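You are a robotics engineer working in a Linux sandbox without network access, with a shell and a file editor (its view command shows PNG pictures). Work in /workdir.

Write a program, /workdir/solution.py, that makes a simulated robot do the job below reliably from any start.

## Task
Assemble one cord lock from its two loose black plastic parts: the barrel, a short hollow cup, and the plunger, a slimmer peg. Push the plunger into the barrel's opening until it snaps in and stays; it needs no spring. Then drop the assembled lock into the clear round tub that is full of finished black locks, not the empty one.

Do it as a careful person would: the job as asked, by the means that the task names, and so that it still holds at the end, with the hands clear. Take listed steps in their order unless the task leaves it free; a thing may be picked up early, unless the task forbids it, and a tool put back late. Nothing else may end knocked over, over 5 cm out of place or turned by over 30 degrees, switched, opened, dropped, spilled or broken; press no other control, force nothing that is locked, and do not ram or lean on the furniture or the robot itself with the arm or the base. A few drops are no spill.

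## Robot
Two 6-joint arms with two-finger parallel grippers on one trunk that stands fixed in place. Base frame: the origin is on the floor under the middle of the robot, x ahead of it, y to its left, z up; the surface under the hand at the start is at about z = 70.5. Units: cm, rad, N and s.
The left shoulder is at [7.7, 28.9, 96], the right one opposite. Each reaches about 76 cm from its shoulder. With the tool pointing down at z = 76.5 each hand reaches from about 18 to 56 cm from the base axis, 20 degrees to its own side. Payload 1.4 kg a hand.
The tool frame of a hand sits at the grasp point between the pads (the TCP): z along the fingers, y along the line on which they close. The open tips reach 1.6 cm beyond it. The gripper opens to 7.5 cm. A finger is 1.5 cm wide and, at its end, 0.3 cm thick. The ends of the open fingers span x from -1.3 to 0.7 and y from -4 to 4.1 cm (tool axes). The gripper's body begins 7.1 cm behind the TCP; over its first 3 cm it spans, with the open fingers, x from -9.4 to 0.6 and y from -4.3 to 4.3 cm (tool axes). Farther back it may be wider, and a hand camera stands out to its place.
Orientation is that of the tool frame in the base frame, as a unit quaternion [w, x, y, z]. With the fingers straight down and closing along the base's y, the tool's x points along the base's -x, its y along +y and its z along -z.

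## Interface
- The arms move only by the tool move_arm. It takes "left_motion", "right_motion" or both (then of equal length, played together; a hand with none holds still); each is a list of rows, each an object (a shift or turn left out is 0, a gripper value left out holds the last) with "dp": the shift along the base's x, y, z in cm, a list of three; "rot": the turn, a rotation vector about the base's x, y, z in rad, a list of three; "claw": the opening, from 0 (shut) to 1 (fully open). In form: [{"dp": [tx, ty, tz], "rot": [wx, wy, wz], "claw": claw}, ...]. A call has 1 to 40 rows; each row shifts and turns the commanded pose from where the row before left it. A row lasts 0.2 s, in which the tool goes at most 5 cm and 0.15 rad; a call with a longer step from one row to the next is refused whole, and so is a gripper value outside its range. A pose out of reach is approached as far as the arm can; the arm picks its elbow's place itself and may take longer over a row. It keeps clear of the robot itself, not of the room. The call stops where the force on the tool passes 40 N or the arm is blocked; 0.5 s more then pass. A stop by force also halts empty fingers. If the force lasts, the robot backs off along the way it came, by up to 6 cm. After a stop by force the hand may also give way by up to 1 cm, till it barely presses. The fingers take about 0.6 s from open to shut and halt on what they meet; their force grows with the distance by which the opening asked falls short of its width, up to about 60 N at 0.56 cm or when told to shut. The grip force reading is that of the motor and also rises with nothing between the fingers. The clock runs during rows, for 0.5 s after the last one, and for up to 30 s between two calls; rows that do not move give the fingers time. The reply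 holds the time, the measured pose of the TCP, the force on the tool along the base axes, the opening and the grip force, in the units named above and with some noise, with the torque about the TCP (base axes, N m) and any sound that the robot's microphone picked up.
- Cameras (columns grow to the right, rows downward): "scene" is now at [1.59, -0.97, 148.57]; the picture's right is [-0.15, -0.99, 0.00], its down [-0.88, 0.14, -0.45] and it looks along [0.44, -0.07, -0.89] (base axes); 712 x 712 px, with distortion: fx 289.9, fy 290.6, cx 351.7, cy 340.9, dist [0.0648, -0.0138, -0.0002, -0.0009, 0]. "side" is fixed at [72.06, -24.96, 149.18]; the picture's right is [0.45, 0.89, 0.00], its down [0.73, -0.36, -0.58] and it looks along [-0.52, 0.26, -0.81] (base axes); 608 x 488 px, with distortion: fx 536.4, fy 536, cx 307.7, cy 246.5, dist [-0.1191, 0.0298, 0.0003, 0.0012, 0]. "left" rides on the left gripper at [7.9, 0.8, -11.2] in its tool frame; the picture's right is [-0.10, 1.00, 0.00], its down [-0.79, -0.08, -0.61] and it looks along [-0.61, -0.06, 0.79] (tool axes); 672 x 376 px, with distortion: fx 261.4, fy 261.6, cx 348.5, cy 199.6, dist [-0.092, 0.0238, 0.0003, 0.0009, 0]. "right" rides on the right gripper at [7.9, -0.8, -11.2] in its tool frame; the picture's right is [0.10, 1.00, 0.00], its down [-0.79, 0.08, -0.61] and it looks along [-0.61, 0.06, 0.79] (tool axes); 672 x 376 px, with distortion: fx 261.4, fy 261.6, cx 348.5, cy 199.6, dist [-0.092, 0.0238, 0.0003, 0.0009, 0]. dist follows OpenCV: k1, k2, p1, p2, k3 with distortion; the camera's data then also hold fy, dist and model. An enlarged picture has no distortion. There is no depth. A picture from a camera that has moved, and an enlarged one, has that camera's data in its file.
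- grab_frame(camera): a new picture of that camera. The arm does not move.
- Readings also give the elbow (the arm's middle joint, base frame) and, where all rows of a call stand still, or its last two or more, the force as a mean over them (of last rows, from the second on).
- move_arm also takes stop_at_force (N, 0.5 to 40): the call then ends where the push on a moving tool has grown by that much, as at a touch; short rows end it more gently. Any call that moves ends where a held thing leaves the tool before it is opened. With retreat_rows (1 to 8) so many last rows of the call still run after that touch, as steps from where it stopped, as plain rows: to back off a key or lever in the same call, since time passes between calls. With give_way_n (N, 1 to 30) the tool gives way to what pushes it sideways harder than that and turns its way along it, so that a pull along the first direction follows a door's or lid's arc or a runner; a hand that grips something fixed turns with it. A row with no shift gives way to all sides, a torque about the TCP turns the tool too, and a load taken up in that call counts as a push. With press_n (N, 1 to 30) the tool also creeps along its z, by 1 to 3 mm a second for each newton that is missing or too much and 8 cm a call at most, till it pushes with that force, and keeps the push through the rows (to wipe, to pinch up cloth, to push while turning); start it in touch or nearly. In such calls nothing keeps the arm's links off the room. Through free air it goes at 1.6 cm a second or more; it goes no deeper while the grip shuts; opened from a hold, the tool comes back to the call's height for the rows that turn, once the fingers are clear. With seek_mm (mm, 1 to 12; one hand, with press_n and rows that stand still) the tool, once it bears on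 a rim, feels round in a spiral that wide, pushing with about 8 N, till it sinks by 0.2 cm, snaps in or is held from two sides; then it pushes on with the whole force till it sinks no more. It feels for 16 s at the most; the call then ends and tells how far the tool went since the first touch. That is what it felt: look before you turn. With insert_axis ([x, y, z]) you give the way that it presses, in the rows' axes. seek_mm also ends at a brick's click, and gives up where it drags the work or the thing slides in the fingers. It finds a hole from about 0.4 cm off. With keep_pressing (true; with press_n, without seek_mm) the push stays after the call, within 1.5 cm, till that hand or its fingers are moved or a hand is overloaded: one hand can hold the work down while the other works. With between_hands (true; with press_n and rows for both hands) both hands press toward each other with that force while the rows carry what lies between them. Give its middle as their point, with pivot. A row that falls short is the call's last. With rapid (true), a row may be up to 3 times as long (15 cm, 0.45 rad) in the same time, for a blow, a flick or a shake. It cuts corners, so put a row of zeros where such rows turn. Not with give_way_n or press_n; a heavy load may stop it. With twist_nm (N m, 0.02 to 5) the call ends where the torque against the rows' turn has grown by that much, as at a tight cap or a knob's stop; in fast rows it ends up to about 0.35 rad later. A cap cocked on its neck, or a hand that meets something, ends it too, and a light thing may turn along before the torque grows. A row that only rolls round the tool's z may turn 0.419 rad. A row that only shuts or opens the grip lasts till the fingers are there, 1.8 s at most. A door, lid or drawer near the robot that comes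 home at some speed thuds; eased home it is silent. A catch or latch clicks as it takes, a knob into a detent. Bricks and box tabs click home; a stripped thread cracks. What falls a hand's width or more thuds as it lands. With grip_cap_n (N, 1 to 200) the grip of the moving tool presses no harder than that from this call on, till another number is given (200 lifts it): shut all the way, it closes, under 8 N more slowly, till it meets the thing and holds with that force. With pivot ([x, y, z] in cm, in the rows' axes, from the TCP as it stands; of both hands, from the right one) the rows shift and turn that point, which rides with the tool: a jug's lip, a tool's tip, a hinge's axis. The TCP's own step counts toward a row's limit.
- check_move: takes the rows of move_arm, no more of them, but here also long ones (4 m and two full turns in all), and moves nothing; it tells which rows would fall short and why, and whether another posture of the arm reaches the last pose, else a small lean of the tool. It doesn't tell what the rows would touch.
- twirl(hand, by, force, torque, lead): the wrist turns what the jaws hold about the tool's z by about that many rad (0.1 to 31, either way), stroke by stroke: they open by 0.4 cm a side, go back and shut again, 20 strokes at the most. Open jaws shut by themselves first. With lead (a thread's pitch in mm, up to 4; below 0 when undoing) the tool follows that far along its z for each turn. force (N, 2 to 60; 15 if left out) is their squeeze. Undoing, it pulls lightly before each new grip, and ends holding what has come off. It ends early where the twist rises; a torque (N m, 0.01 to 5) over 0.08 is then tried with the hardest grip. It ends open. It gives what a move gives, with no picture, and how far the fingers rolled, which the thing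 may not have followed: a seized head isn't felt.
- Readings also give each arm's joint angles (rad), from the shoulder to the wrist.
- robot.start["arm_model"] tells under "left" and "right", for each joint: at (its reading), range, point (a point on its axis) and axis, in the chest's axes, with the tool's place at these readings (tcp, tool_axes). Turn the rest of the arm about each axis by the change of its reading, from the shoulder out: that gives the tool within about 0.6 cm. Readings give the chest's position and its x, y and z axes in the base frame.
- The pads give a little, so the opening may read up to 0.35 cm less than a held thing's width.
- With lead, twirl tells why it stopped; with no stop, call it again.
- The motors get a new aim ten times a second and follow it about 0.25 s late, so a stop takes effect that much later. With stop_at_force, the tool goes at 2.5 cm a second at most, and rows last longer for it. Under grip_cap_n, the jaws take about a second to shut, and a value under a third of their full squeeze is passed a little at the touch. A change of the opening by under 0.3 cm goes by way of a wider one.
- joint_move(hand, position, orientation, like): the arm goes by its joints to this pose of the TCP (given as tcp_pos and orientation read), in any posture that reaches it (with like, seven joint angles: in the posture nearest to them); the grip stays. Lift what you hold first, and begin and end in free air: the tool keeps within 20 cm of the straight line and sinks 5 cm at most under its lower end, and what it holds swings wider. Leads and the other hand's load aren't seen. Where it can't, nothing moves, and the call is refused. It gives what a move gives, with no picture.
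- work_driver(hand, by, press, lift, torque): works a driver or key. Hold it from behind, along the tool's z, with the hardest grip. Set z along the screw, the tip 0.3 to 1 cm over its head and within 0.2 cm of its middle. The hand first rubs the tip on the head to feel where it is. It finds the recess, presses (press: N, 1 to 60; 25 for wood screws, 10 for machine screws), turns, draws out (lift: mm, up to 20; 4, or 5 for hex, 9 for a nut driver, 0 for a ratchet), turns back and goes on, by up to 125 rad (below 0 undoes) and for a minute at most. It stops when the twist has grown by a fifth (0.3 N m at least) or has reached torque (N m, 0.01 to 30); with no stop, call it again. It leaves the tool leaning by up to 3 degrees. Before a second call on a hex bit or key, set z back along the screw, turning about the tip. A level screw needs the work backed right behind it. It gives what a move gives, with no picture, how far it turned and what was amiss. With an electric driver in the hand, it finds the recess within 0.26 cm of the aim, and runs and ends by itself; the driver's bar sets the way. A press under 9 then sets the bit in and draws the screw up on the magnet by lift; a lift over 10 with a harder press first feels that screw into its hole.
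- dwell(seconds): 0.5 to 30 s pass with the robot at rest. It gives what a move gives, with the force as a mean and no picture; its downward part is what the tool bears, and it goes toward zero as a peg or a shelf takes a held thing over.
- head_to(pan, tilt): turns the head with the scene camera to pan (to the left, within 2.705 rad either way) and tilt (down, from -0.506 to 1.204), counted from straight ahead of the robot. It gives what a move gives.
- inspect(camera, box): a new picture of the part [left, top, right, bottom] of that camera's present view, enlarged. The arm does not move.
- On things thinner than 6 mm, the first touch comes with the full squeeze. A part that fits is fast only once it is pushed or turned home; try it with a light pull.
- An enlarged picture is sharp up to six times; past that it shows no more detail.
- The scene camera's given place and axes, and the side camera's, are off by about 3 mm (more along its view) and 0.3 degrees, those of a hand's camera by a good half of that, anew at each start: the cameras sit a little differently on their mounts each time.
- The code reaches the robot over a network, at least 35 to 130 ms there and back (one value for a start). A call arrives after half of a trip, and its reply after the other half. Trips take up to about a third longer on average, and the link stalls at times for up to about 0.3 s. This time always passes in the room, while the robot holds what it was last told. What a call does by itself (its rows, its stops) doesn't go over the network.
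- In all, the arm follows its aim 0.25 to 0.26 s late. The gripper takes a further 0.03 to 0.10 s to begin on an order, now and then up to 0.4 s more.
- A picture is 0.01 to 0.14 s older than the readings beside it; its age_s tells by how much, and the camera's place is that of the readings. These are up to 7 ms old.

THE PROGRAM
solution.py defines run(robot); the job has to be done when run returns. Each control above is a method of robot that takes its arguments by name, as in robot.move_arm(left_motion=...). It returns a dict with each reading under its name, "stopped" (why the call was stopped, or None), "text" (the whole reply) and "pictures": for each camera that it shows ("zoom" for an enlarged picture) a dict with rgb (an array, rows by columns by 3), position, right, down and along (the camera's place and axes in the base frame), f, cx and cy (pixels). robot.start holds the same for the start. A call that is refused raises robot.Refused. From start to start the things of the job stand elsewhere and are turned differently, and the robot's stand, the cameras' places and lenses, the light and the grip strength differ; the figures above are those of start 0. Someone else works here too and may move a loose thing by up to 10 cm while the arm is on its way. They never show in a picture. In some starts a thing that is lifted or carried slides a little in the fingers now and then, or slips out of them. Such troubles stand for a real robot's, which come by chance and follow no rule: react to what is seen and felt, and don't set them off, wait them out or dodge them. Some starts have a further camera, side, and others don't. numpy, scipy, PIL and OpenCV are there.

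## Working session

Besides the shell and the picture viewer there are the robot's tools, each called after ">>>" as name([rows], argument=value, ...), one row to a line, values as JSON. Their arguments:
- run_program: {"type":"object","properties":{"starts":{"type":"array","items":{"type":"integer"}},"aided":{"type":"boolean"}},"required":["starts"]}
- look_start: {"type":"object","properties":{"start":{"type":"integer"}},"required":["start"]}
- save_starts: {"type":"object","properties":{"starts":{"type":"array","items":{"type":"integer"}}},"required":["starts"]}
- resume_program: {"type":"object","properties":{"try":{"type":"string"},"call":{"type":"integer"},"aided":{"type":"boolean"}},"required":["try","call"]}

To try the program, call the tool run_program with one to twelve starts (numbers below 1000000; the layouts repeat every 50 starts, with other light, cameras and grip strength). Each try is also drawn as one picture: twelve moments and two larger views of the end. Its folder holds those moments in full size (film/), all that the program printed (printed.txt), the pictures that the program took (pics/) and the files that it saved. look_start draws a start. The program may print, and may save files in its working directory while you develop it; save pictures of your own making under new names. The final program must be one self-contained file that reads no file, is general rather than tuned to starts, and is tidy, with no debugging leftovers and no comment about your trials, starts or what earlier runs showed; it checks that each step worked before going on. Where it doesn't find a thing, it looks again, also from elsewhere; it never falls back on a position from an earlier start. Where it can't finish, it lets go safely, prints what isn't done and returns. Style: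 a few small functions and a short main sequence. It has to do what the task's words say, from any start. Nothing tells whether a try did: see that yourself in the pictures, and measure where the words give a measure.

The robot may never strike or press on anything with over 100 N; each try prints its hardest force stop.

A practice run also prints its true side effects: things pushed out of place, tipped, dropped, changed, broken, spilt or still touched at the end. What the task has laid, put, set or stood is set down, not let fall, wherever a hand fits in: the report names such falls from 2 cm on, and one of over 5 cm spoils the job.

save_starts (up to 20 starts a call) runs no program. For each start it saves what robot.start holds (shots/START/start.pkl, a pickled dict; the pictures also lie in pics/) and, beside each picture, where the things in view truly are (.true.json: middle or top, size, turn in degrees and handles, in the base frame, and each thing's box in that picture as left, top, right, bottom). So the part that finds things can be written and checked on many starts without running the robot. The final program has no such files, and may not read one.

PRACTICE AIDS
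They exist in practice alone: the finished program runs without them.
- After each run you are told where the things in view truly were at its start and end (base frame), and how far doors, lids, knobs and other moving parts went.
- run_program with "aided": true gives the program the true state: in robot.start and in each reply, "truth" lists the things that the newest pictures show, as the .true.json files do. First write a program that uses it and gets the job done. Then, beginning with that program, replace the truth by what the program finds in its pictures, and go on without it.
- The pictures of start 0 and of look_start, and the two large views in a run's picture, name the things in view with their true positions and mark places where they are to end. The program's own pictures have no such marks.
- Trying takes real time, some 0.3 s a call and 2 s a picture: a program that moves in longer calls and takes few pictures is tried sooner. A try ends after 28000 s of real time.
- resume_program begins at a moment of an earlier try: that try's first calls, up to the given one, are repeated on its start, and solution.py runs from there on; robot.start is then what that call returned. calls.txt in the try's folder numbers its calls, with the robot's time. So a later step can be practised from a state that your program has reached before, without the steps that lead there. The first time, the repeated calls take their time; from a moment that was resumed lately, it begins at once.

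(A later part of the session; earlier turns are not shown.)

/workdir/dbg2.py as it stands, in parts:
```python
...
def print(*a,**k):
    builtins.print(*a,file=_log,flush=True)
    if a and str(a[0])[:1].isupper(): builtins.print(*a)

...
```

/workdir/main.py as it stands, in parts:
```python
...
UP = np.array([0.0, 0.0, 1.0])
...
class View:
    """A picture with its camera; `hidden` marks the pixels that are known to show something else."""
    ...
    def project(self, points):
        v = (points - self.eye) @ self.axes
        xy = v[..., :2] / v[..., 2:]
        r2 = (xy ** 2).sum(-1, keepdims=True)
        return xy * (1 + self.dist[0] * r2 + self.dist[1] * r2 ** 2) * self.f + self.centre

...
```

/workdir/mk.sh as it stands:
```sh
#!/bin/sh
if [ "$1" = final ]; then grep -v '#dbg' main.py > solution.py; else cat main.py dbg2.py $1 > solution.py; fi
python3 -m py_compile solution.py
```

>>> run_program(starts=[4036,555504,5000,5001,5002,5003,5004,5005,5006,5007,5008,5009])

```text
start 4036: the program ran to its end; ended at 82 s after 58 calls; force stops 0; side effects: none; picture: runs/056_start4036/film.png
truly, at the start (base frame, cm): lock barrel middle [44.3, 20.6, 71.2], turned -40.0 degrees; tub of cord locks middle [43.2, -5.5, 73.8], turned -81.0 degrees; bag of springs middle [40.4, -35.2, 71.7]; empty clear tub middle [61.2, -10.5, 73.8], turned -90.0 degrees; lock plunger middle [59.5, 5.0, 71.2], turned -90.0 degrees
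truly, at the end (base frame, cm): lock barrel middle [40.3, -5.1, 75.2], turned -145.0 degrees; tub of cord locks middle [43.2, -5.5, 73.8], turned -80.0 degrees; tally count key middle [45.6, -57.7, 72.6], slid to -0.0 (shut 0.0, open 0.2); bag of springs middle [40.4, -35.2, 71.7]; tally counter middle [47.0, -58.5, 71.5], turned -90.0 degrees
truly, parts that move: tally count key slides from 0 (shut) to 2 (open) mm: -0 at the start, -0 to -0 on the way, -0 at the end; tally reset key slides from 0 (shut) to 2 (open) mm: -0 at the start, -0 to -0 on the way, -0 at the end; lock spring coils slides from 0 (shut) to 7 (open) mm: 0 at the start, 0 to 0 on the way, 0 at the end; kitchen scale tare button slides from 0 (shut) to 2 (open) mm: -0 at the start, -0 to -0 on the way, -0 at the end
Done: the lock is in the tub of finished locks.

start 555504: the program ran to its end; ended at 99 s after 86 calls; force stops 0; side effects: none; picture: runs/056_start555504/film.png
truly, at the start (base frame, cm): lock barrel middle [36.3, 8.5, 71.2], turned -168.0 degrees; tub of cord locks middle [31.3, -12.5, 73.8], turned -119.0 degrees; empty clear tub middle [56.2, -15.5, 73.8], turned -90.0 degrees; lock plunger middle [54.5, 0.0, 71.2], turned -90.0 degrees; bag of springs middle [35.4, -40.2, 71.7]; kitchen scale tare button middle [56.9, -39.0, 72.4], slid to -0.0 (shut 0.0, open 0.2)
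truly, at the end (base frame, cm): lock barrel middle [28.7, -10.3, 75.0], turned 71.0 degrees; tub of cord locks middle [31.3, -12.5, 73.8], turned -119.0 degrees; bag of springs middle [35.4, -40.2, 71.7]; tally count key middle [40.6, -62.7, 72.6], slid to -0.0 (shut 0.0, open 0.2); tally counter middle [42.0, -63.5, 71.5], turned -90.0 degrees; kitchen scale tare button middle [56.9, -39.0, 72.4], slid to -0.0 (shut 0.0, open 0.2)
truly, parts that move: kitchen scale tare button slides from 0 (shut) to 2 (open) mm: -0 at the start, -0 to -0 on the way, -0 at the end; tally count key slides from 0 (shut) to 2 (open) mm: -0 at the start, -0 to -0 on the way, -0 at the end; tally reset key slides from 0 (shut) to 2 (open) mm: -0 at the start, -0 to -0 on the way, -0 at the end; lock spring coils slides from 0 (shut) to 7 (open) mm: 0 at the start, 0 to 0 on the way, 0 at the end
Done: the lock is in the tub of finished locks.

start 5000: the program ran to its end; ended at 85 s after 68 calls; force stops 0; side effects: none; picture: runs/056_start5000/film.png
truly, at the start (base frame, cm): lock barrel middle [37.7, 8.3, 71.2], turned -54.0 degrees; tub of cord locks middle [35.5, -17.6, 73.8], turned -137.0 degrees; bag of springs middle [35.4, -40.2, 71.7]; empty clear tub middle [56.2, -15.5, 73.8], turned -90.0 degrees; lock plunger middle [54.5, 0.0, 71.2], turned -90.0 degrees; kitchen scale tare button middle [56.9, -39.0, 72.4], slid to -0.0 (shut 0.0, open 0.2); kitchen scale middle [65.5, -33.5, 71.4], turned -90.0 degrees
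truly, at the end (base frame, cm): lock barrel middle [34.0, -15.0, 75.1], turned -141.0 degrees; tub of cord locks middle [35.5, -17.6, 73.8], turned -137.0 degrees; bag of springs middle [35.4, -40.2, 71.7]; tally count key middle [40.6, -62.7, 72.6], slid to -0.0 (shut 0.0, open 0.2); tally counter middle [42.0, -63.5, 71.5], turned -90.0 degrees; lock plunger middle [33.6, -14.6, 75.7], turned -174.0 degrees; kitchen scale tare button middle [56.9, -39.0, 72.4], slid to -0.0 (shut 0.0, open 0.2)
truly, parts that move: kitchen scale tare button slides from 0 (shut) to 2 (open) mm: -0 at the start, -0 to -0 on the way, -0 at the end; tally count key slides from 0 (shut) to 2 (open) mm: -0 at the start, -0 to -0 on the way, -0 at the end; tally reset key slides from 0 (shut) to 2 (open) mm: -0 at the start, -0 to -0 on the way, -0 at the end; lock spring coils slides from 0 (shut) to 7 (open) mm: 0 at the start, 0 to 0 on the way, 0 at the end
Done: the lock is in the tub of finished locks.

start 5001: the program ran to its end; ended at 122 s after 114 calls; force stops 0; side effects: barrel does not stay where it was left; picture: runs/056_start5001/film.png
truly, at the start (base frame, cm): lock barrel middle [66.6, 3.7, 71.2], turned 132.0 degrees; tub of cord locks middle [41.3, -19.6, 73.8], turned -46.0 degrees
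truly, at the end (base frame, cm): lock barrel middle [40.6, -15.7, 75.1], turned 64.0 degrees; tub of cord locks middle [41.3, -19.6, 73.8], turned -46.0 degrees; bag of springs middle [45.4, -45.2, 71.7]; tally count key middle [50.6, -67.7, 72.6], slid to -0.0 (shut 0.0, open 0.2); tally counter middle [52.0, -68.5, 71.5], turned -90.0 degrees
truly, parts that move: tally count key slides from 0 (shut) to 2 (open) mm: -0 at the start, -0 to -0 on the way, -0 at the end; tally reset key slides from 0 (shut) to 2 (open) mm: -0 at the start, -0 to -0 on the way, -0 at the end; kitchen scale tare button slides from 0 (shut) to 2 (open) mm: -0 at the start, -0 to -0 on the way, -0 at the end; lock spring coils slides from 0 (shut) to 7 (open) mm: 0 at the start, 0 to 0 on the way, 0 at the end
MISS 0.06
Done: the lock is in the tub of finished locks.

start 5002: the program ran to its end; ended at 98 s after 80 calls; force stops 0; side effects: none; picture: runs/056_start5002/film.png
truly, at the start (base frame, cm): lock barrel middle [43.3, 19.8, 71.2], turned -150.0 degrees; tub of cord locks middle [40.0, -8.5, 73.8], turned -97.0 degrees; bag of springs middle [45.4, -35.2, 71.7]; empty clear tub middle [66.2, -10.5, 73.8], turned -90.0 degrees; lock plunger middle [64.5, 5.0, 71.2], turned -90.0 degrees
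truly, at the end (base frame, cm): lock barrel middle [35.7, -6.2, 74.8], turned 83.0 degrees; tub of cord locks middle [40.0, -8.5, 73.8], turned -97.0 degrees; bag of springs middle [45.4, -35.2, 71.7]; tally count key middle [50.6, -57.7, 72.6], slid to -0.0 (shut 0.0, open 0.2); tally counter middle [52.0, -58.5, 71.5], turned -90.0 degrees
truly, parts that move: tally count key slides from 0 (shut) to 2 (open) mm: -0 at the start, -0 to -0 on the way, -0 at the end; tally reset key slides from 0 (shut) to 2 (open) mm: -0 at the start, -0 to -0 on the way, -0 at the end; kitchen scale tare button slides from 0 (shut) to 2 (open) mm: -0 at the start, -0 to -0 on the way, -0 at the end; lock spring coils slides from 0 (shut) to 7 (open) mm: 0 at the start, 0 to 0 on the way, 0 at the end
Done: the lock is in the tub of finished locks.

start 5003: the program ran to its end; ended at 87 s after 66 calls; force stops 0; side effects: none; picture: runs/056_start5003/film.png
truly, at the start (base frame, cm): lock barrel middle [58.0, 4.7, 71.2], turned 105.0 degrees; tub of cord locks middle [47.7, -18.1, 73.8], turned 145.0 degrees; bag of springs middle [45.4, -40.2, 71.7]; lock plunger middle [64.5, 0.0, 71.2], turned -90.0 degrees; empty clear tub middle [66.2, -15.5, 73.8], turned -90.0 degrees
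truly, at the end (base frame, cm): lock barrel middle [44.2, -15.9, 74.3], turned 129.0 degrees; tub of cord locks middle [47.7, -18.1, 73.8], turned 145.0 degrees; bag of springs middle [45.4, -40.2, 71.7]; tally count key middle [50.6, -62.7, 72.6], slid to -0.0 (shut 0.0, open 0.2); tally counter middle [52.0, -63.5, 71.5], turned -90.0 degrees
truly, parts that move: tally count key slides from 0 (shut) to 2 (open) mm: -0 at the start, -0 to -0 on the way, -0 at the end; tally reset key slides from 0 (shut) to 2 (open) mm: -0 at the start, -0 to -0 on the way, -0 at the end; kitchen scale tare button slides from 0 (shut) to 2 (open) mm: -0 at the start, -0 to -0 on the way, -0 at the end; lock spring coils slides from 0 (shut) to 7 (open) mm: 0 at the start, 0 to 0 on the way, 0 at the end
Done: the lock is in the tub of finished locks.

start 5004: the program ran to its end; ended at 104 s after 90 calls; force stops 0; side effects: none; picture: runs/056_start5004/film.png
truly, at the start (base frame, cm): lock barrel middle [36.3, 8.5, 71.2], turned -168.0 degrees; tub of cord locks middle [31.3, -12.5, 73.8], turned -119.0 degrees; lock plunger middle [54.5, 0.0, 71.2], turned -90.0 degrees; empty clear tub middle [56.2, -15.5, 73.8], turned -90.0 degrees; bag of springs middle [35.4, -40.2, 71.7]
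truly, at the end (base frame, cm): lock barrel middle [32.3, -13.2, 75.6], turned -31.0 degrees; tub of cord locks middle [31.3, -12.5, 73.8], turned -119.0 degrees; bag of springs middle [35.4, -40.2, 71.7]; tally count key middle [40.6, -62.7, 72.6], slid to -0.0 (shut 0.0, open 0.2); tally counter middle [42.0, -63.5, 71.5], turned -90.0 degrees; lock plunger middle [32.0, -14.0, 75.5], turned 157.0 degrees; kitchen scale tare button middle [56.9, -39.0, 72.4], slid to -0.0 (shut 0.0, open 0.2)
truly, parts that move: tally count key slides from 0 (shut) to 2 (open) mm: -0 at the start, -0 to -0 on the way, -0 at the end; tally reset key slides from 0 (shut) to 2 (open) mm: -0 at the start, -0 to -0 on the way, -0 at the end; kitchen scale tare button slides from 0 (shut) to 2 (open) mm: -0 at the start, -0 to -0 on the way, -0 at the end; lock spring coils slides from 0 (shut) to 7 (open) mm: 0 at the start, 0 to 0 on the way, 0 at the end
Done: the lock is in the tub of finished locks.

start 5005: the program ran to its end; ended at 105 s after 109 calls; force stops 0; side effects: none; picture: runs/056_start5005/film.png
truly, at the start (base frame, cm): lock barrel middle [47.0, 4.2, 71.2], turned -146.0 degrees; tub of cord locks middle [31.4, -17.3, 73.8], turned 167.0 degrees; empty clear tub middle [56.2, -20.5, 73.8], turned -90.0 degrees; lock plunger middle [54.5, -5.0, 71.2], turned -90.0 degrees; bag of springs middle [35.4, -45.2, 71.7]; kitchen scale tare button middle [56.9, -44.0, 72.4], slid to -0.0 (shut 0.0, open 0.2); kitchen scale middle [65.5, -38.5, 71.4], turned -90.0 degrees
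truly, at the end (base frame, cm): lock barrel middle [27.7, -16.8, 74.2], turned 91.0 degrees; tub of cord locks middle [31.4, -17.3, 73.8], turned 167.0 degrees; bag of springs middle [35.4, -45.2, 71.7]; tally count key middle [40.6, -67.7, 72.6], slid to -0.0 (shut 0.0, open 0.2); tally counter middle [42.0, -68.5, 71.5], turned -90.0 degrees; lock plunger middle [26.9, -16.8, 73.9], turned 63.0 degrees; kitchen scale tare button middle [56.9, -44.0, 72.4], slid to -0.0 (shut 0.0, open 0.2)
truly, parts that move: kitchen scale tare button slides from 0 (shut) to 2 (open) mm: -0 at the start, -0 to -0 on the way, -0 at the end; tally count key slides from 0 (shut) to 2 (open) mm: -0 at the start, -0 to -0 on the way, -0 at the end; lock spring coils slides from 0 (shut) to 7 (open) mm: 0 at the start, 0 to 0 on the way, 0 at the end
Done: the lock is in the tub of finished locks.

start 5006: the program ran to its end; ended at 87 s after 66 calls; force stops 0; side effects: none; picture: runs/056_start5006/film.png
truly, at the start (base frame, cm): lock barrel middle [52.2, 9.8, 71.2], turned 107.0 degrees; tub of cord locks middle [45.5, -18.9, 73.8], turned 124.0 degrees; bag of springs middle [45.4, -40.2, 71.7]; empty clear tub middle [66.2, -15.5, 73.8], turned -90.0 degrees; lock plunger middle [64.5, 0.0, 71.2], turned -90.0 degrees; kitchen scale tare button middle [66.9, -39.0, 72.4], slid to -0.0 (shut 0.0, open 0.2)
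truly, at the end (base frame, cm): lock barrel middle [43.3, -15.8, 74.4], turned 95.0 degrees; tub of cord locks middle [45.5, -18.9, 73.8], turned 125.0 degrees; bag of springs middle [45.4, -40.2, 71.7]; tally count key middle [50.6, -62.7, 72.6], slid to -0.0 (shut 0.0, open 0.2); tally counter middle [52.0, -63.5, 71.5], turned -90.0 degrees
truly, parts that move: kitchen scale tare button slides from 0 (shut) to 2 (open) mm: -0 at the start, -0 to -0 on the way, -0 at the end; tally count key slides from 0 (shut) to 2 (open) mm: -0 at the start, -0 to -0 on the way, -0 at the end; tally reset key slides from 0 (shut) to 2 (open) mm: -0 at the start, -0 to -0 on the way, -0 at the end; lock spring coils slides from 0 (shut) to 7 (open) mm: 0 at the start, 0 to 0 on the way, 0 at the end
Done: the lock is in the tub of finished locks.

start 5007: the program ran to its end; ended at 138 s after 135 calls; force stops 0; side effects: none; picture: runs/056_start5007/film.png
truly, at the start (base frame, cm): lock barrel middle [46.5, 16.9, 71.2], turned -141.0 degrees; tub of cord locks middle [38.7, -21.6, 73.8], turned 93.0 degrees; lock plunger middle [59.5, -5.0, 71.2], turned -90.0 degrees; empty clear tub middle [61.2, -20.5, 73.8], turned -90.0 degrees; bag of springs middle [40.4, -45.2, 71.7]
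truly, at the end (base frame, cm): lock barrel middle [38.2, -17.4, 74.4], turned 166.0 degrees; tub of cord locks middle [38.7, -21.6, 73.8], turned 93.0 degrees; bag of springs middle [40.4, -45.2, 71.7]; tally count key middle [45.6, -67.7, 72.6], slid to -0.0 (shut 0.0, open 0.2); tally counter middle [47.0, -68.5, 71.5], turned -90.0 degrees; lock plunger middle [38.2, -16.7, 74.7], turned -171.0 degrees
truly, parts that move: tally count key slides from 0 (shut) to 2 (open) mm: -0 at the start, -0 to -0 on the way, -0 at the end; tally reset key slides from 0 (shut) to 2 (open) mm: -0 at the start, -0 to -0 on the way, -0 at the end; kitchen scale tare button slides from 0 (shut) to 2 (open) mm: -0 at the start, -0 to -0 on the way, -0 at the end; lock spring coils slides from 0 (shut) to 7 (open) mm: 0 at the start, 0 to 0 on the way, 0 at the end
Done: the lock is in the tub of finished locks.

start 5008: the program ran to its end; ended at 114 s after 96 calls; force stops 0; side effects: none; picture: runs/056_start5008/film.png
truly, at the start (base frame, cm): lock barrel middle [55.1, 14.3, 71.2], turned -124.0 degrees; tub of cord locks middle [39.1, -15.5, 73.8], turned -92.0 degrees; bag of springs middle [45.4, -40.2, 71.7]
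truly, at the end (base frame, cm): lock barrel middle [38.5, -12.2, 75.3], turned 137.0 degrees; tub of cord locks middle [39.1, -15.5, 73.8], turned -92.0 degrees; bag of springs middle [45.4, -40.2, 71.7]; tally count key middle [50.6, -62.7, 72.6], slid to -0.0 (shut 0.0, open 0.2); tally counter middle [52.0, -63.5, 71.5], turned -90.0 degrees
truly, parts that move: tally count key slides from 0 (shut) to 2 (open) mm: -0 at the start, -0 to -0 on the way, -0 at the end; tally reset key slides from 0 (shut) to 2 (open) mm: -0 at the start, -0 to -0 on the way, -0 at the end; lock spring coils slides from 0 (shut) to 7 (open) mm: 0 at the start, 0 to 0 on the way, 0 at the end; kitchen scale tare button slides from 0 (shut) to 2 (open) mm: -0 at the start, -0 to -0 on the way, -0 at the end
Done: the lock is in the tub of finished locks.

start 5009: the program ran to its end; ended at 155 s after 127 calls; force stops 0; side effects: none; picture: runs/056_start5009/film.png
truly, at the start (base frame, cm): lock barrel middle [36.0, 9.6, 71.2], turned -129.0 degrees; tub of cord locks middle [38.6, -12.1, 73.8], turned 90.0 degrees; empty clear tub middle [61.2, -20.5, 73.8], turned -90.0 degrees; bag of springs middle [40.4, -45.2, 71.7]; lock plunger middle [59.5, -5.0, 71.2], turned -90.0 degrees; kitchen scale tare button middle [61.9, -44.0, 72.4], slid to -0.0 (shut 0.0, open 0.2)
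truly, at the end (base frame, cm): lock barrel middle [35.3, -9.6, 74.1], turned 49.0 degrees; tub of cord locks middle [38.6, -12.1, 73.8], turned 90.0 degrees; bag of springs middle [40.4, -45.2, 71.7]; tally count key middle [45.6, -67.7, 72.6], slid to -0.0 (shut 0.0, open 0.2); tally counter middle [47.0, -68.5, 71.5], turned -90.0 degrees
truly, parts that move: kitchen scale tare button slides from 0 (shut) to 2 (open) mm: -0 at the start, -0 to -0 on the way, -0 at the end; tally count key slides from 0 (shut) to 2 (open) mm: -0 at the start, -0 to -0 on the way, -0 at the end; tally reset key slides from 0 (shut) to 2 (open) mm: -0 at the start, -0 to -0 on the way, -0 at the end; lock spring coils slides from 0 (shut) to 7 (open) mm: 0 at the start, 0 to 0 on the way, 0 at the end
Set down [ 0.7   2.17 -0.77] 0.7018283583918934 [42.3  27.15 71.5 ] [ 0.64  0.11 -0.76]
Trying again: the plunger sits too deep in the fingers.
Done: the lock is in the tub of finished locks.
```

```bash
cd /workdir && cat runs/056_start5001/log.txt | cut -c1-190 | grep -v "^ m" ; tail -15 runs/056_start5001/calls.txt; grep -l "stay where" runs/*/printed.txt; ls runs/056_start5001 | tail -12
```

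```text
tip [-0.13  0.29  0.02] 0.005678404988495121
spot [64.8  -4.8  71.25] core -1.42 flank -0.44 around 0.03
spot [66.9   4.05 71.25] core -1.58 flank -1.37 around -0.68
grip miss [ 0.03 -0.12 -1.17] calls 7
grip miss [-0.25  0.04 -0.24] calls 12
grip miss [ 0.06 -0.12  0.16] calls 16
grip miss [0.08 0.02 0.07] calls 17
 held [1.2  0.31 2.23] [-0.77 -0.03 -0.64] width 0.92 h 0.99
 held [1.2  0.31 2.22] [-0.77 -0.03 -0.64] width 0.92 h 0.98
lean 0.11898471437369296
 held [1.16 0.3  2.29] [-0.77 -0.03 -0.64] width 0.92 h 1.00
entry ahead 1.569 radial -0.272 side 0.244 calls 22 [1.16 0.3  2.29]
 held [1.2  0.3  2.24] [-0.76 -0.03 -0.64] width 0.92 h 0.99
entry ahead 0.107 radial -0.113 side 0.069 calls 32 [1.2  0.3  2.24]
 held [1.19 0.3  2.24] [-0.77 -0.03 -0.64] width 0.92 h 0.99
entry ahead 0.397 radial -0.035 side 0.020 calls 36 [1.19 0.3  2.24]
depth 0.120 far -0.412 aside 0.018 share 1.00 angle 0.6 [ 0. -0. -0.]
depth 0.168 far -0.661 aside 0.000 share 1.00 angle 0.9 [-0. -0.  0.]
depth 0.228 far -0.526 aside -0.005 share 1.00 angle 0.7 [-0.01 -0.    0.01]
MISS 0.06
 held [1.21 0.3  2.21] [-0.77 -0.03 -0.64] width 0.92 h 0.98
lean 0.11880559784387756
 held [1.17 0.3  2.3 ] [-0.77 -0.03 -0.64] width 0.92 h 1.00
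entry ahead 1.916 radial 0.070 side 0.089 calls 50 [1.17 0.3  2.3 ]
 held [1.19 0.3  2.26] [-0.77 -0.03 -0.64] width 0.92 h 0.99
entry ahead 0.917 radial 0.112 side 0.073 calls 54 [1.19 0.3  2.26]
 held [1.2  0.3  2.24] [-0.77 -0.03 -0.64] width 0.92 h 0.99
entry ahead 0.230 radial 0.054 side -0.077 calls 57 [1.2  0.3  2.24]
 held [1.2  0.3  2.23] [-0.77 -0.03 -0.64] width 0.92 h 0.99
entry ahead 0.216 radial 0.024 side -0.047 calls 58 [1.2  0.3  2.23]
 held [1.2  0.3  2.23] [-0.77 -0.03 -0.64] width 0.92 h 0.99
entry ahead 0.220 radial 0.071 side -0.053 calls 59 [1.2  0.3  2.23]
 held [1.2  0.3  2.23] [-0.77 -0.03 -0.64] width 0.92 h 0.99
entry ahead 0.205 radial 0.034 side -0.036 calls 60 [1.2  0.3  2.23]
depth 0.589 far -0.148 aside -0.041 share 0.88 angle 1.5 [ 0.   -0.   -0.01]
heard snap 97.2
depth 0.712 far -0.167 aside -0.008 share 0.70 angle 0.3 [ 0.05  0.   -0.07]
pressed 3 [ 4.1 -2.5  2.8] True
depth 0.713 far -0.238 aside -0.001 share 0.72 angle 0.4 [ 0.07  0.01 -0.11]
heap 0.8919540229885058 870 [ 26.26 117.26] 182.02774
release [ 40.95 -17.91  78.44] 71.51558641576135
Done: the lock is in the tub of finished locks.
100 97.3 s inspect
101 98.8 s move_arm
102 101.2 s move_arm
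103 101.3 s inspect
104 106.4 s move_arm
105 106.5 s inspect
106 107.5 s move_arm
107 109.2 s move_arm
108 109.2 s inspect
109 111.1 s move_arm
110 113.1 s move_arm
111 114.7 s move_arm
112 121.9 s move_arm
113 122.0 s grab_frame
114 122.1 s inspect
d040_d.jpg
d041_m.jpg
d042_d.jpg
d043_s.jpg
film
film.png
k001.pkl
k009.pkl
log.txt
pics
printed.txt
solution.py
```

View /workdir/runs/056_start5001/film.png

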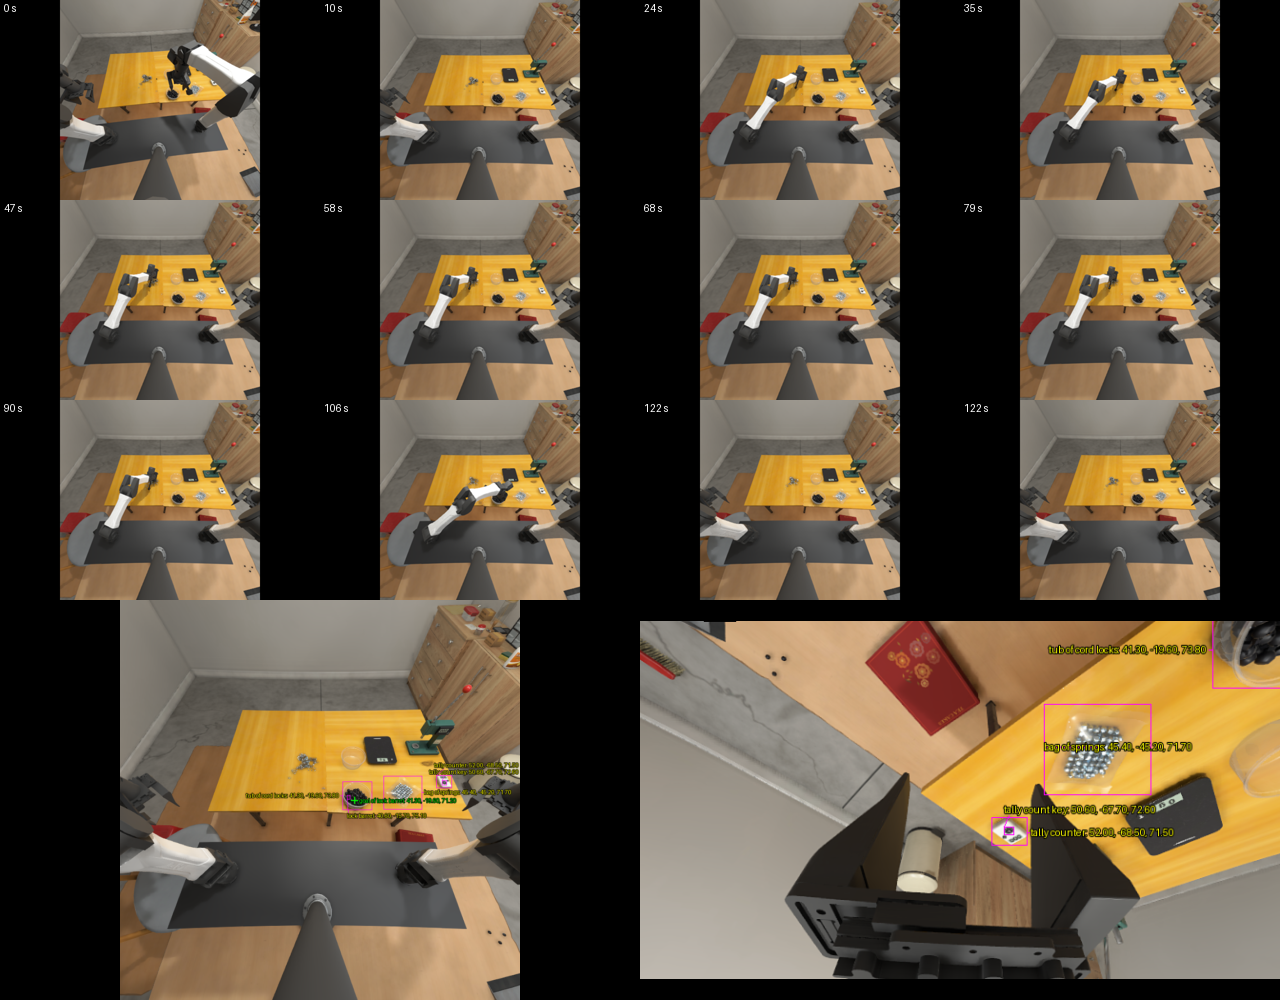

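```bash
cd /workdir && cat > solution.py <<'E'
import numpy as np
def run(robot):
    for k in range(24):
        r=robot.grab_frame(camera="scene")
        t=[x for x in r.get("truth",[]) if 'barrel' in str(x.get('name')) or 'plunger' in str(x.get('name'))]
        print(r.get("time_s"),[(x['name'],x.get('middle'),x.get('turn')) for x in t] if k else t)
        robot.dwell(seconds=0.5 if k<12 else 4)
E
```

```text
(no output)
```

>>> resume_program(try="056_start5001", call=112, aided=true)

```text
start 5001: the program ran to its end; ended at 193 s after 48 calls; force stops 0; side effects: none; picture: runs/057_start5001/film.png
truly, at the start (base frame, cm): lock barrel middle [66.6, 3.7, 71.2], turned 132.0 degrees; tub of cord locks middle [41.3, -19.6, 73.8], turned -46.0 degrees
truly, at the end (base frame, cm): lock barrel middle [40.3, -15.4, 74.9], turned 73.0 degrees; tub of cord locks middle [41.3, -19.6, 73.8], turned -46.0 degrees; bag of springs middle [45.4, -45.2, 71.7]; tally count key middle [50.6, -67.7, 72.6], slid to -0.0 (shut 0.0, open 0.2); tally counter middle [52.0, -68.5, 71.5], turned -90.0 degrees
truly, parts that move: tally count key slides from 0 (shut) to 2 (open) mm: -0 at the start, -0 to -0 on the way, -0 at the end; tally reset key slides from 0 (shut) to 2 (open) mm: -0 at the start, -0 to -0 on the way, -0 at the end; kitchen scale tare button slides from 0 (shut) to 2 (open) mm: -0 at the start, -0 to -0 on the way, -0 at the end
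None [{'name': 'lock barrel', 'centre': [40.6, -15.7, 75.1], 'size': [1.8, 1.8, 1.5], 'yaw': 64.0, 'tilt': 51, 'foot_top_z': [73.9, 76.3]}]
None [('lock barrel', None, None)]
None [('lock barrel', None, None)]
None [('lock barrel', None, None)]
None [('lock barrel', None, None)]
None [('lock barrel', None, None)]
None [('lock barrel', None, None)]
None [('lock barrel', None, None)]
None [('lock barrel', None, None)]
None [('lock barrel', None, None)]
None [('lock barrel', None, None)]
None [('lock barrel', None, None)]
None [('lock barrel', None, None)]
None [('lock barrel', None, None)]
None [('lock barrel', None, None)]
None [('lock barrel', None, None)]
None [('lock barrel', None, None)]
None [('lock barrel', None, None)]
None [('lock barrel', None, None)]
None [('lock barrel', None, None)]
None [('lock barrel', None, None)]
None [('lock barrel', None, None)]
None [('lock barrel', None, None)]
None [('lock barrel', None, None)]
```

```bash
cd /workdir && cat > solution.py <<'E'
import numpy as np
def run(robot):
    for k in range(24):
        r=robot.grab_frame(camera="scene")
        t=[x for x in r.get("truth",[]) if 'barrel' in str(x.get('name')) or 'plunger' in str(x.get('name'))]
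        if k in (0,8,23):
            uv=None
        d=robot.dwell(seconds=0.5 if k<12 else 4)
        print(d["time_s"],[(x['centre'],x['yaw'],x.get('tilt')) for x in t])
E
```

```text
(no output)
```

>>> resume_program(try="056_start5001", call=112, aided=true)

```text
start 5001: the program ran to its end; ended at 193 s after 48 calls; force stops 0; side effects: none; picture: runs/058_start5001/film.png
truly, at the start (base frame, cm): lock barrel middle [66.6, 3.7, 71.2], turned 132.0 degrees; tub of cord locks middle [41.3, -19.6, 73.8], turned -46.0 degrees
truly, at the end (base frame, cm): lock barrel middle [40.3, -15.4, 74.9], turned 73.0 degrees; tub of cord locks middle [41.3, -19.6, 73.8], turned -46.0 degrees; bag of springs middle [45.4, -45.2, 71.7]; tally count key middle [50.6, -67.7, 72.6], slid to -0.0 (shut 0.0, open 0.2); tally counter middle [52.0, -68.5, 71.5], turned -90.0 degrees
truly, parts that move: tally count key slides from 0 (shut) to 2 (open) mm: -0 at the start, -0 to -0 on the way, -0 at the end
123.1 [([40.6, -15.7, 75.1], 64.0, 51)]
124.3 [([40.6, -15.7, 75.1], 64.0, 52)]
125.5 [([40.5, -15.7, 75.1], 65.0, 51)]
126.7 [([40.5, -15.7, 75.1], 66.0, 51)]
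128.0 [([40.5, -15.6, 75.1], 66.0, 50)]
129.2 [([40.5, -15.6, 75.0], 67.0, 49)]
130.4 [([40.5, -15.6, 75.0], 68.0, 48)]
131.7 [([40.4, -15.6, 75.0], 69.0, 46)]
132.9 [([40.4, -15.5, 75.0], 70.0, 45)]
134.1 [([40.4, -15.5, 75.0], 71.0, 43)]
135.3 [([40.4, -15.5, 74.9], 72.0, 42)]
136.5 [([40.3, -15.4, 74.9], 73.0, 40)]
141.2 [([40.3, -15.4, 74.9], 73.0, 39)]
145.9 [([40.3, -15.4, 74.9], 73.0, 39)]
150.7 [([40.3, -15.4, 74.9], 73.0, 39)]
155.4 [([40.3, -15.4, 74.9], 73.0, 39)]
160.1 [([40.3, -15.4, 74.9], 73.0, 39)]
164.8 [([40.3, -15.4, 74.9], 73.0, 39)]
169.5 [([40.3, -15.4, 74.9], 73.0, 39)]
174.2 [([40.3, -15.4, 74.9], 73.0, 39)]
178.9 [([40.3, -15.4, 74.9], 73.0, 39)]
183.6 [([40.3, -15.4, 74.9], 73.0, 39)]
188.4 [([40.3, -15.4, 74.9], 73.0, 39)]
193.1 [([40.3, -15.4, 74.9], 73.0, 39)]
```

```bash
cd /workdir && cat > e_w.py <<'E'
def watch(robot,tub,times):
    lens = View(robot.grab_frame(camera="scene")["pictures"]["scene"])
    old=None
    for dt in times:
        size, uv = np.array(lens.rgb.shape[1::-1]), lens.project(tub-2*UP)
        r=robot.inspect(camera="scene",box=np.r_[uv-size/12,uv+size/12].tolist())
        v=View(r["pictures"]["zoom"])
        t=[x for x in r.get("truth",[]) if 'barrel' in str(x.get('name'))]
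        d=robot.dwell(seconds=dt)
        diff=0 if old is None else np.abs(cv2.GaussianBlur(v.light-old.light,(0,0),2.5)).max()
        builtins.print(d["time_s"]-dt,'%.2f'%diff,*[(x['centre'],x['yaw'],x.get('tilt')) for x in t])
        old=v
def run(robot):
    watch(robot,np.array([41.3,-19.6,77.1]),[4]*9)
E
./mk.sh e_w.py
```

```text
(no output)
```

>>> resume_program(try="056_start5001", call=112, aided=true)

```text
start 5001: the program ran to its end; ended at 165 s after 19 calls; force stops 0; side effects: none; picture: runs/059_start5001/film.png
truly, at the start (base frame, cm): lock barrel middle [66.6, 3.7, 71.2], turned 132.0 degrees; tub of cord locks middle [41.3, -19.6, 73.8], turned -46.0 degrees
truly, at the end (base frame, cm): lock barrel middle [40.3, -15.4, 74.9], turned 73.0 degrees; tub of cord locks middle [41.3, -19.6, 73.8], turned -46.0 degrees; bag of springs middle [45.4, -45.2, 71.7]; tally count key middle [50.6, -67.7, 72.6], slid to -0.0 (shut 0.0, open 0.2); tally counter middle [52.0, -68.5, 71.5], turned -90.0 degrees
truly, parts that move: tally count key slides from 0 (shut) to 2 (open) mm: -0 at the start, -0 to -0 on the way, -0 at the end
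122.7 0.00 ([40.6, -15.7, 75.1], 64.0, 51)
127.5 1.03 ([40.5, -15.6, 75.1], 66.0, 50)
132.2 2.32 ([40.4, -15.5, 75.0], 70.0, 45)
136.9 2.37 ([40.3, -15.4, 74.9], 73.0, 39)
141.6 0.28 ([40.3, -15.4, 74.9], 73.0, 39)
146.3 0.24 ([40.3, -15.4, 74.9], 73.0, 39)
151.0 0.24 ([40.3, -15.4, 74.9], 73.0, 39)
155.8 0.24 ([40.3, -15.4, 74.9], 73.0, 39)
160.5 0.28 ([40.3, -15.4, 74.9], 73.0, 39)
```

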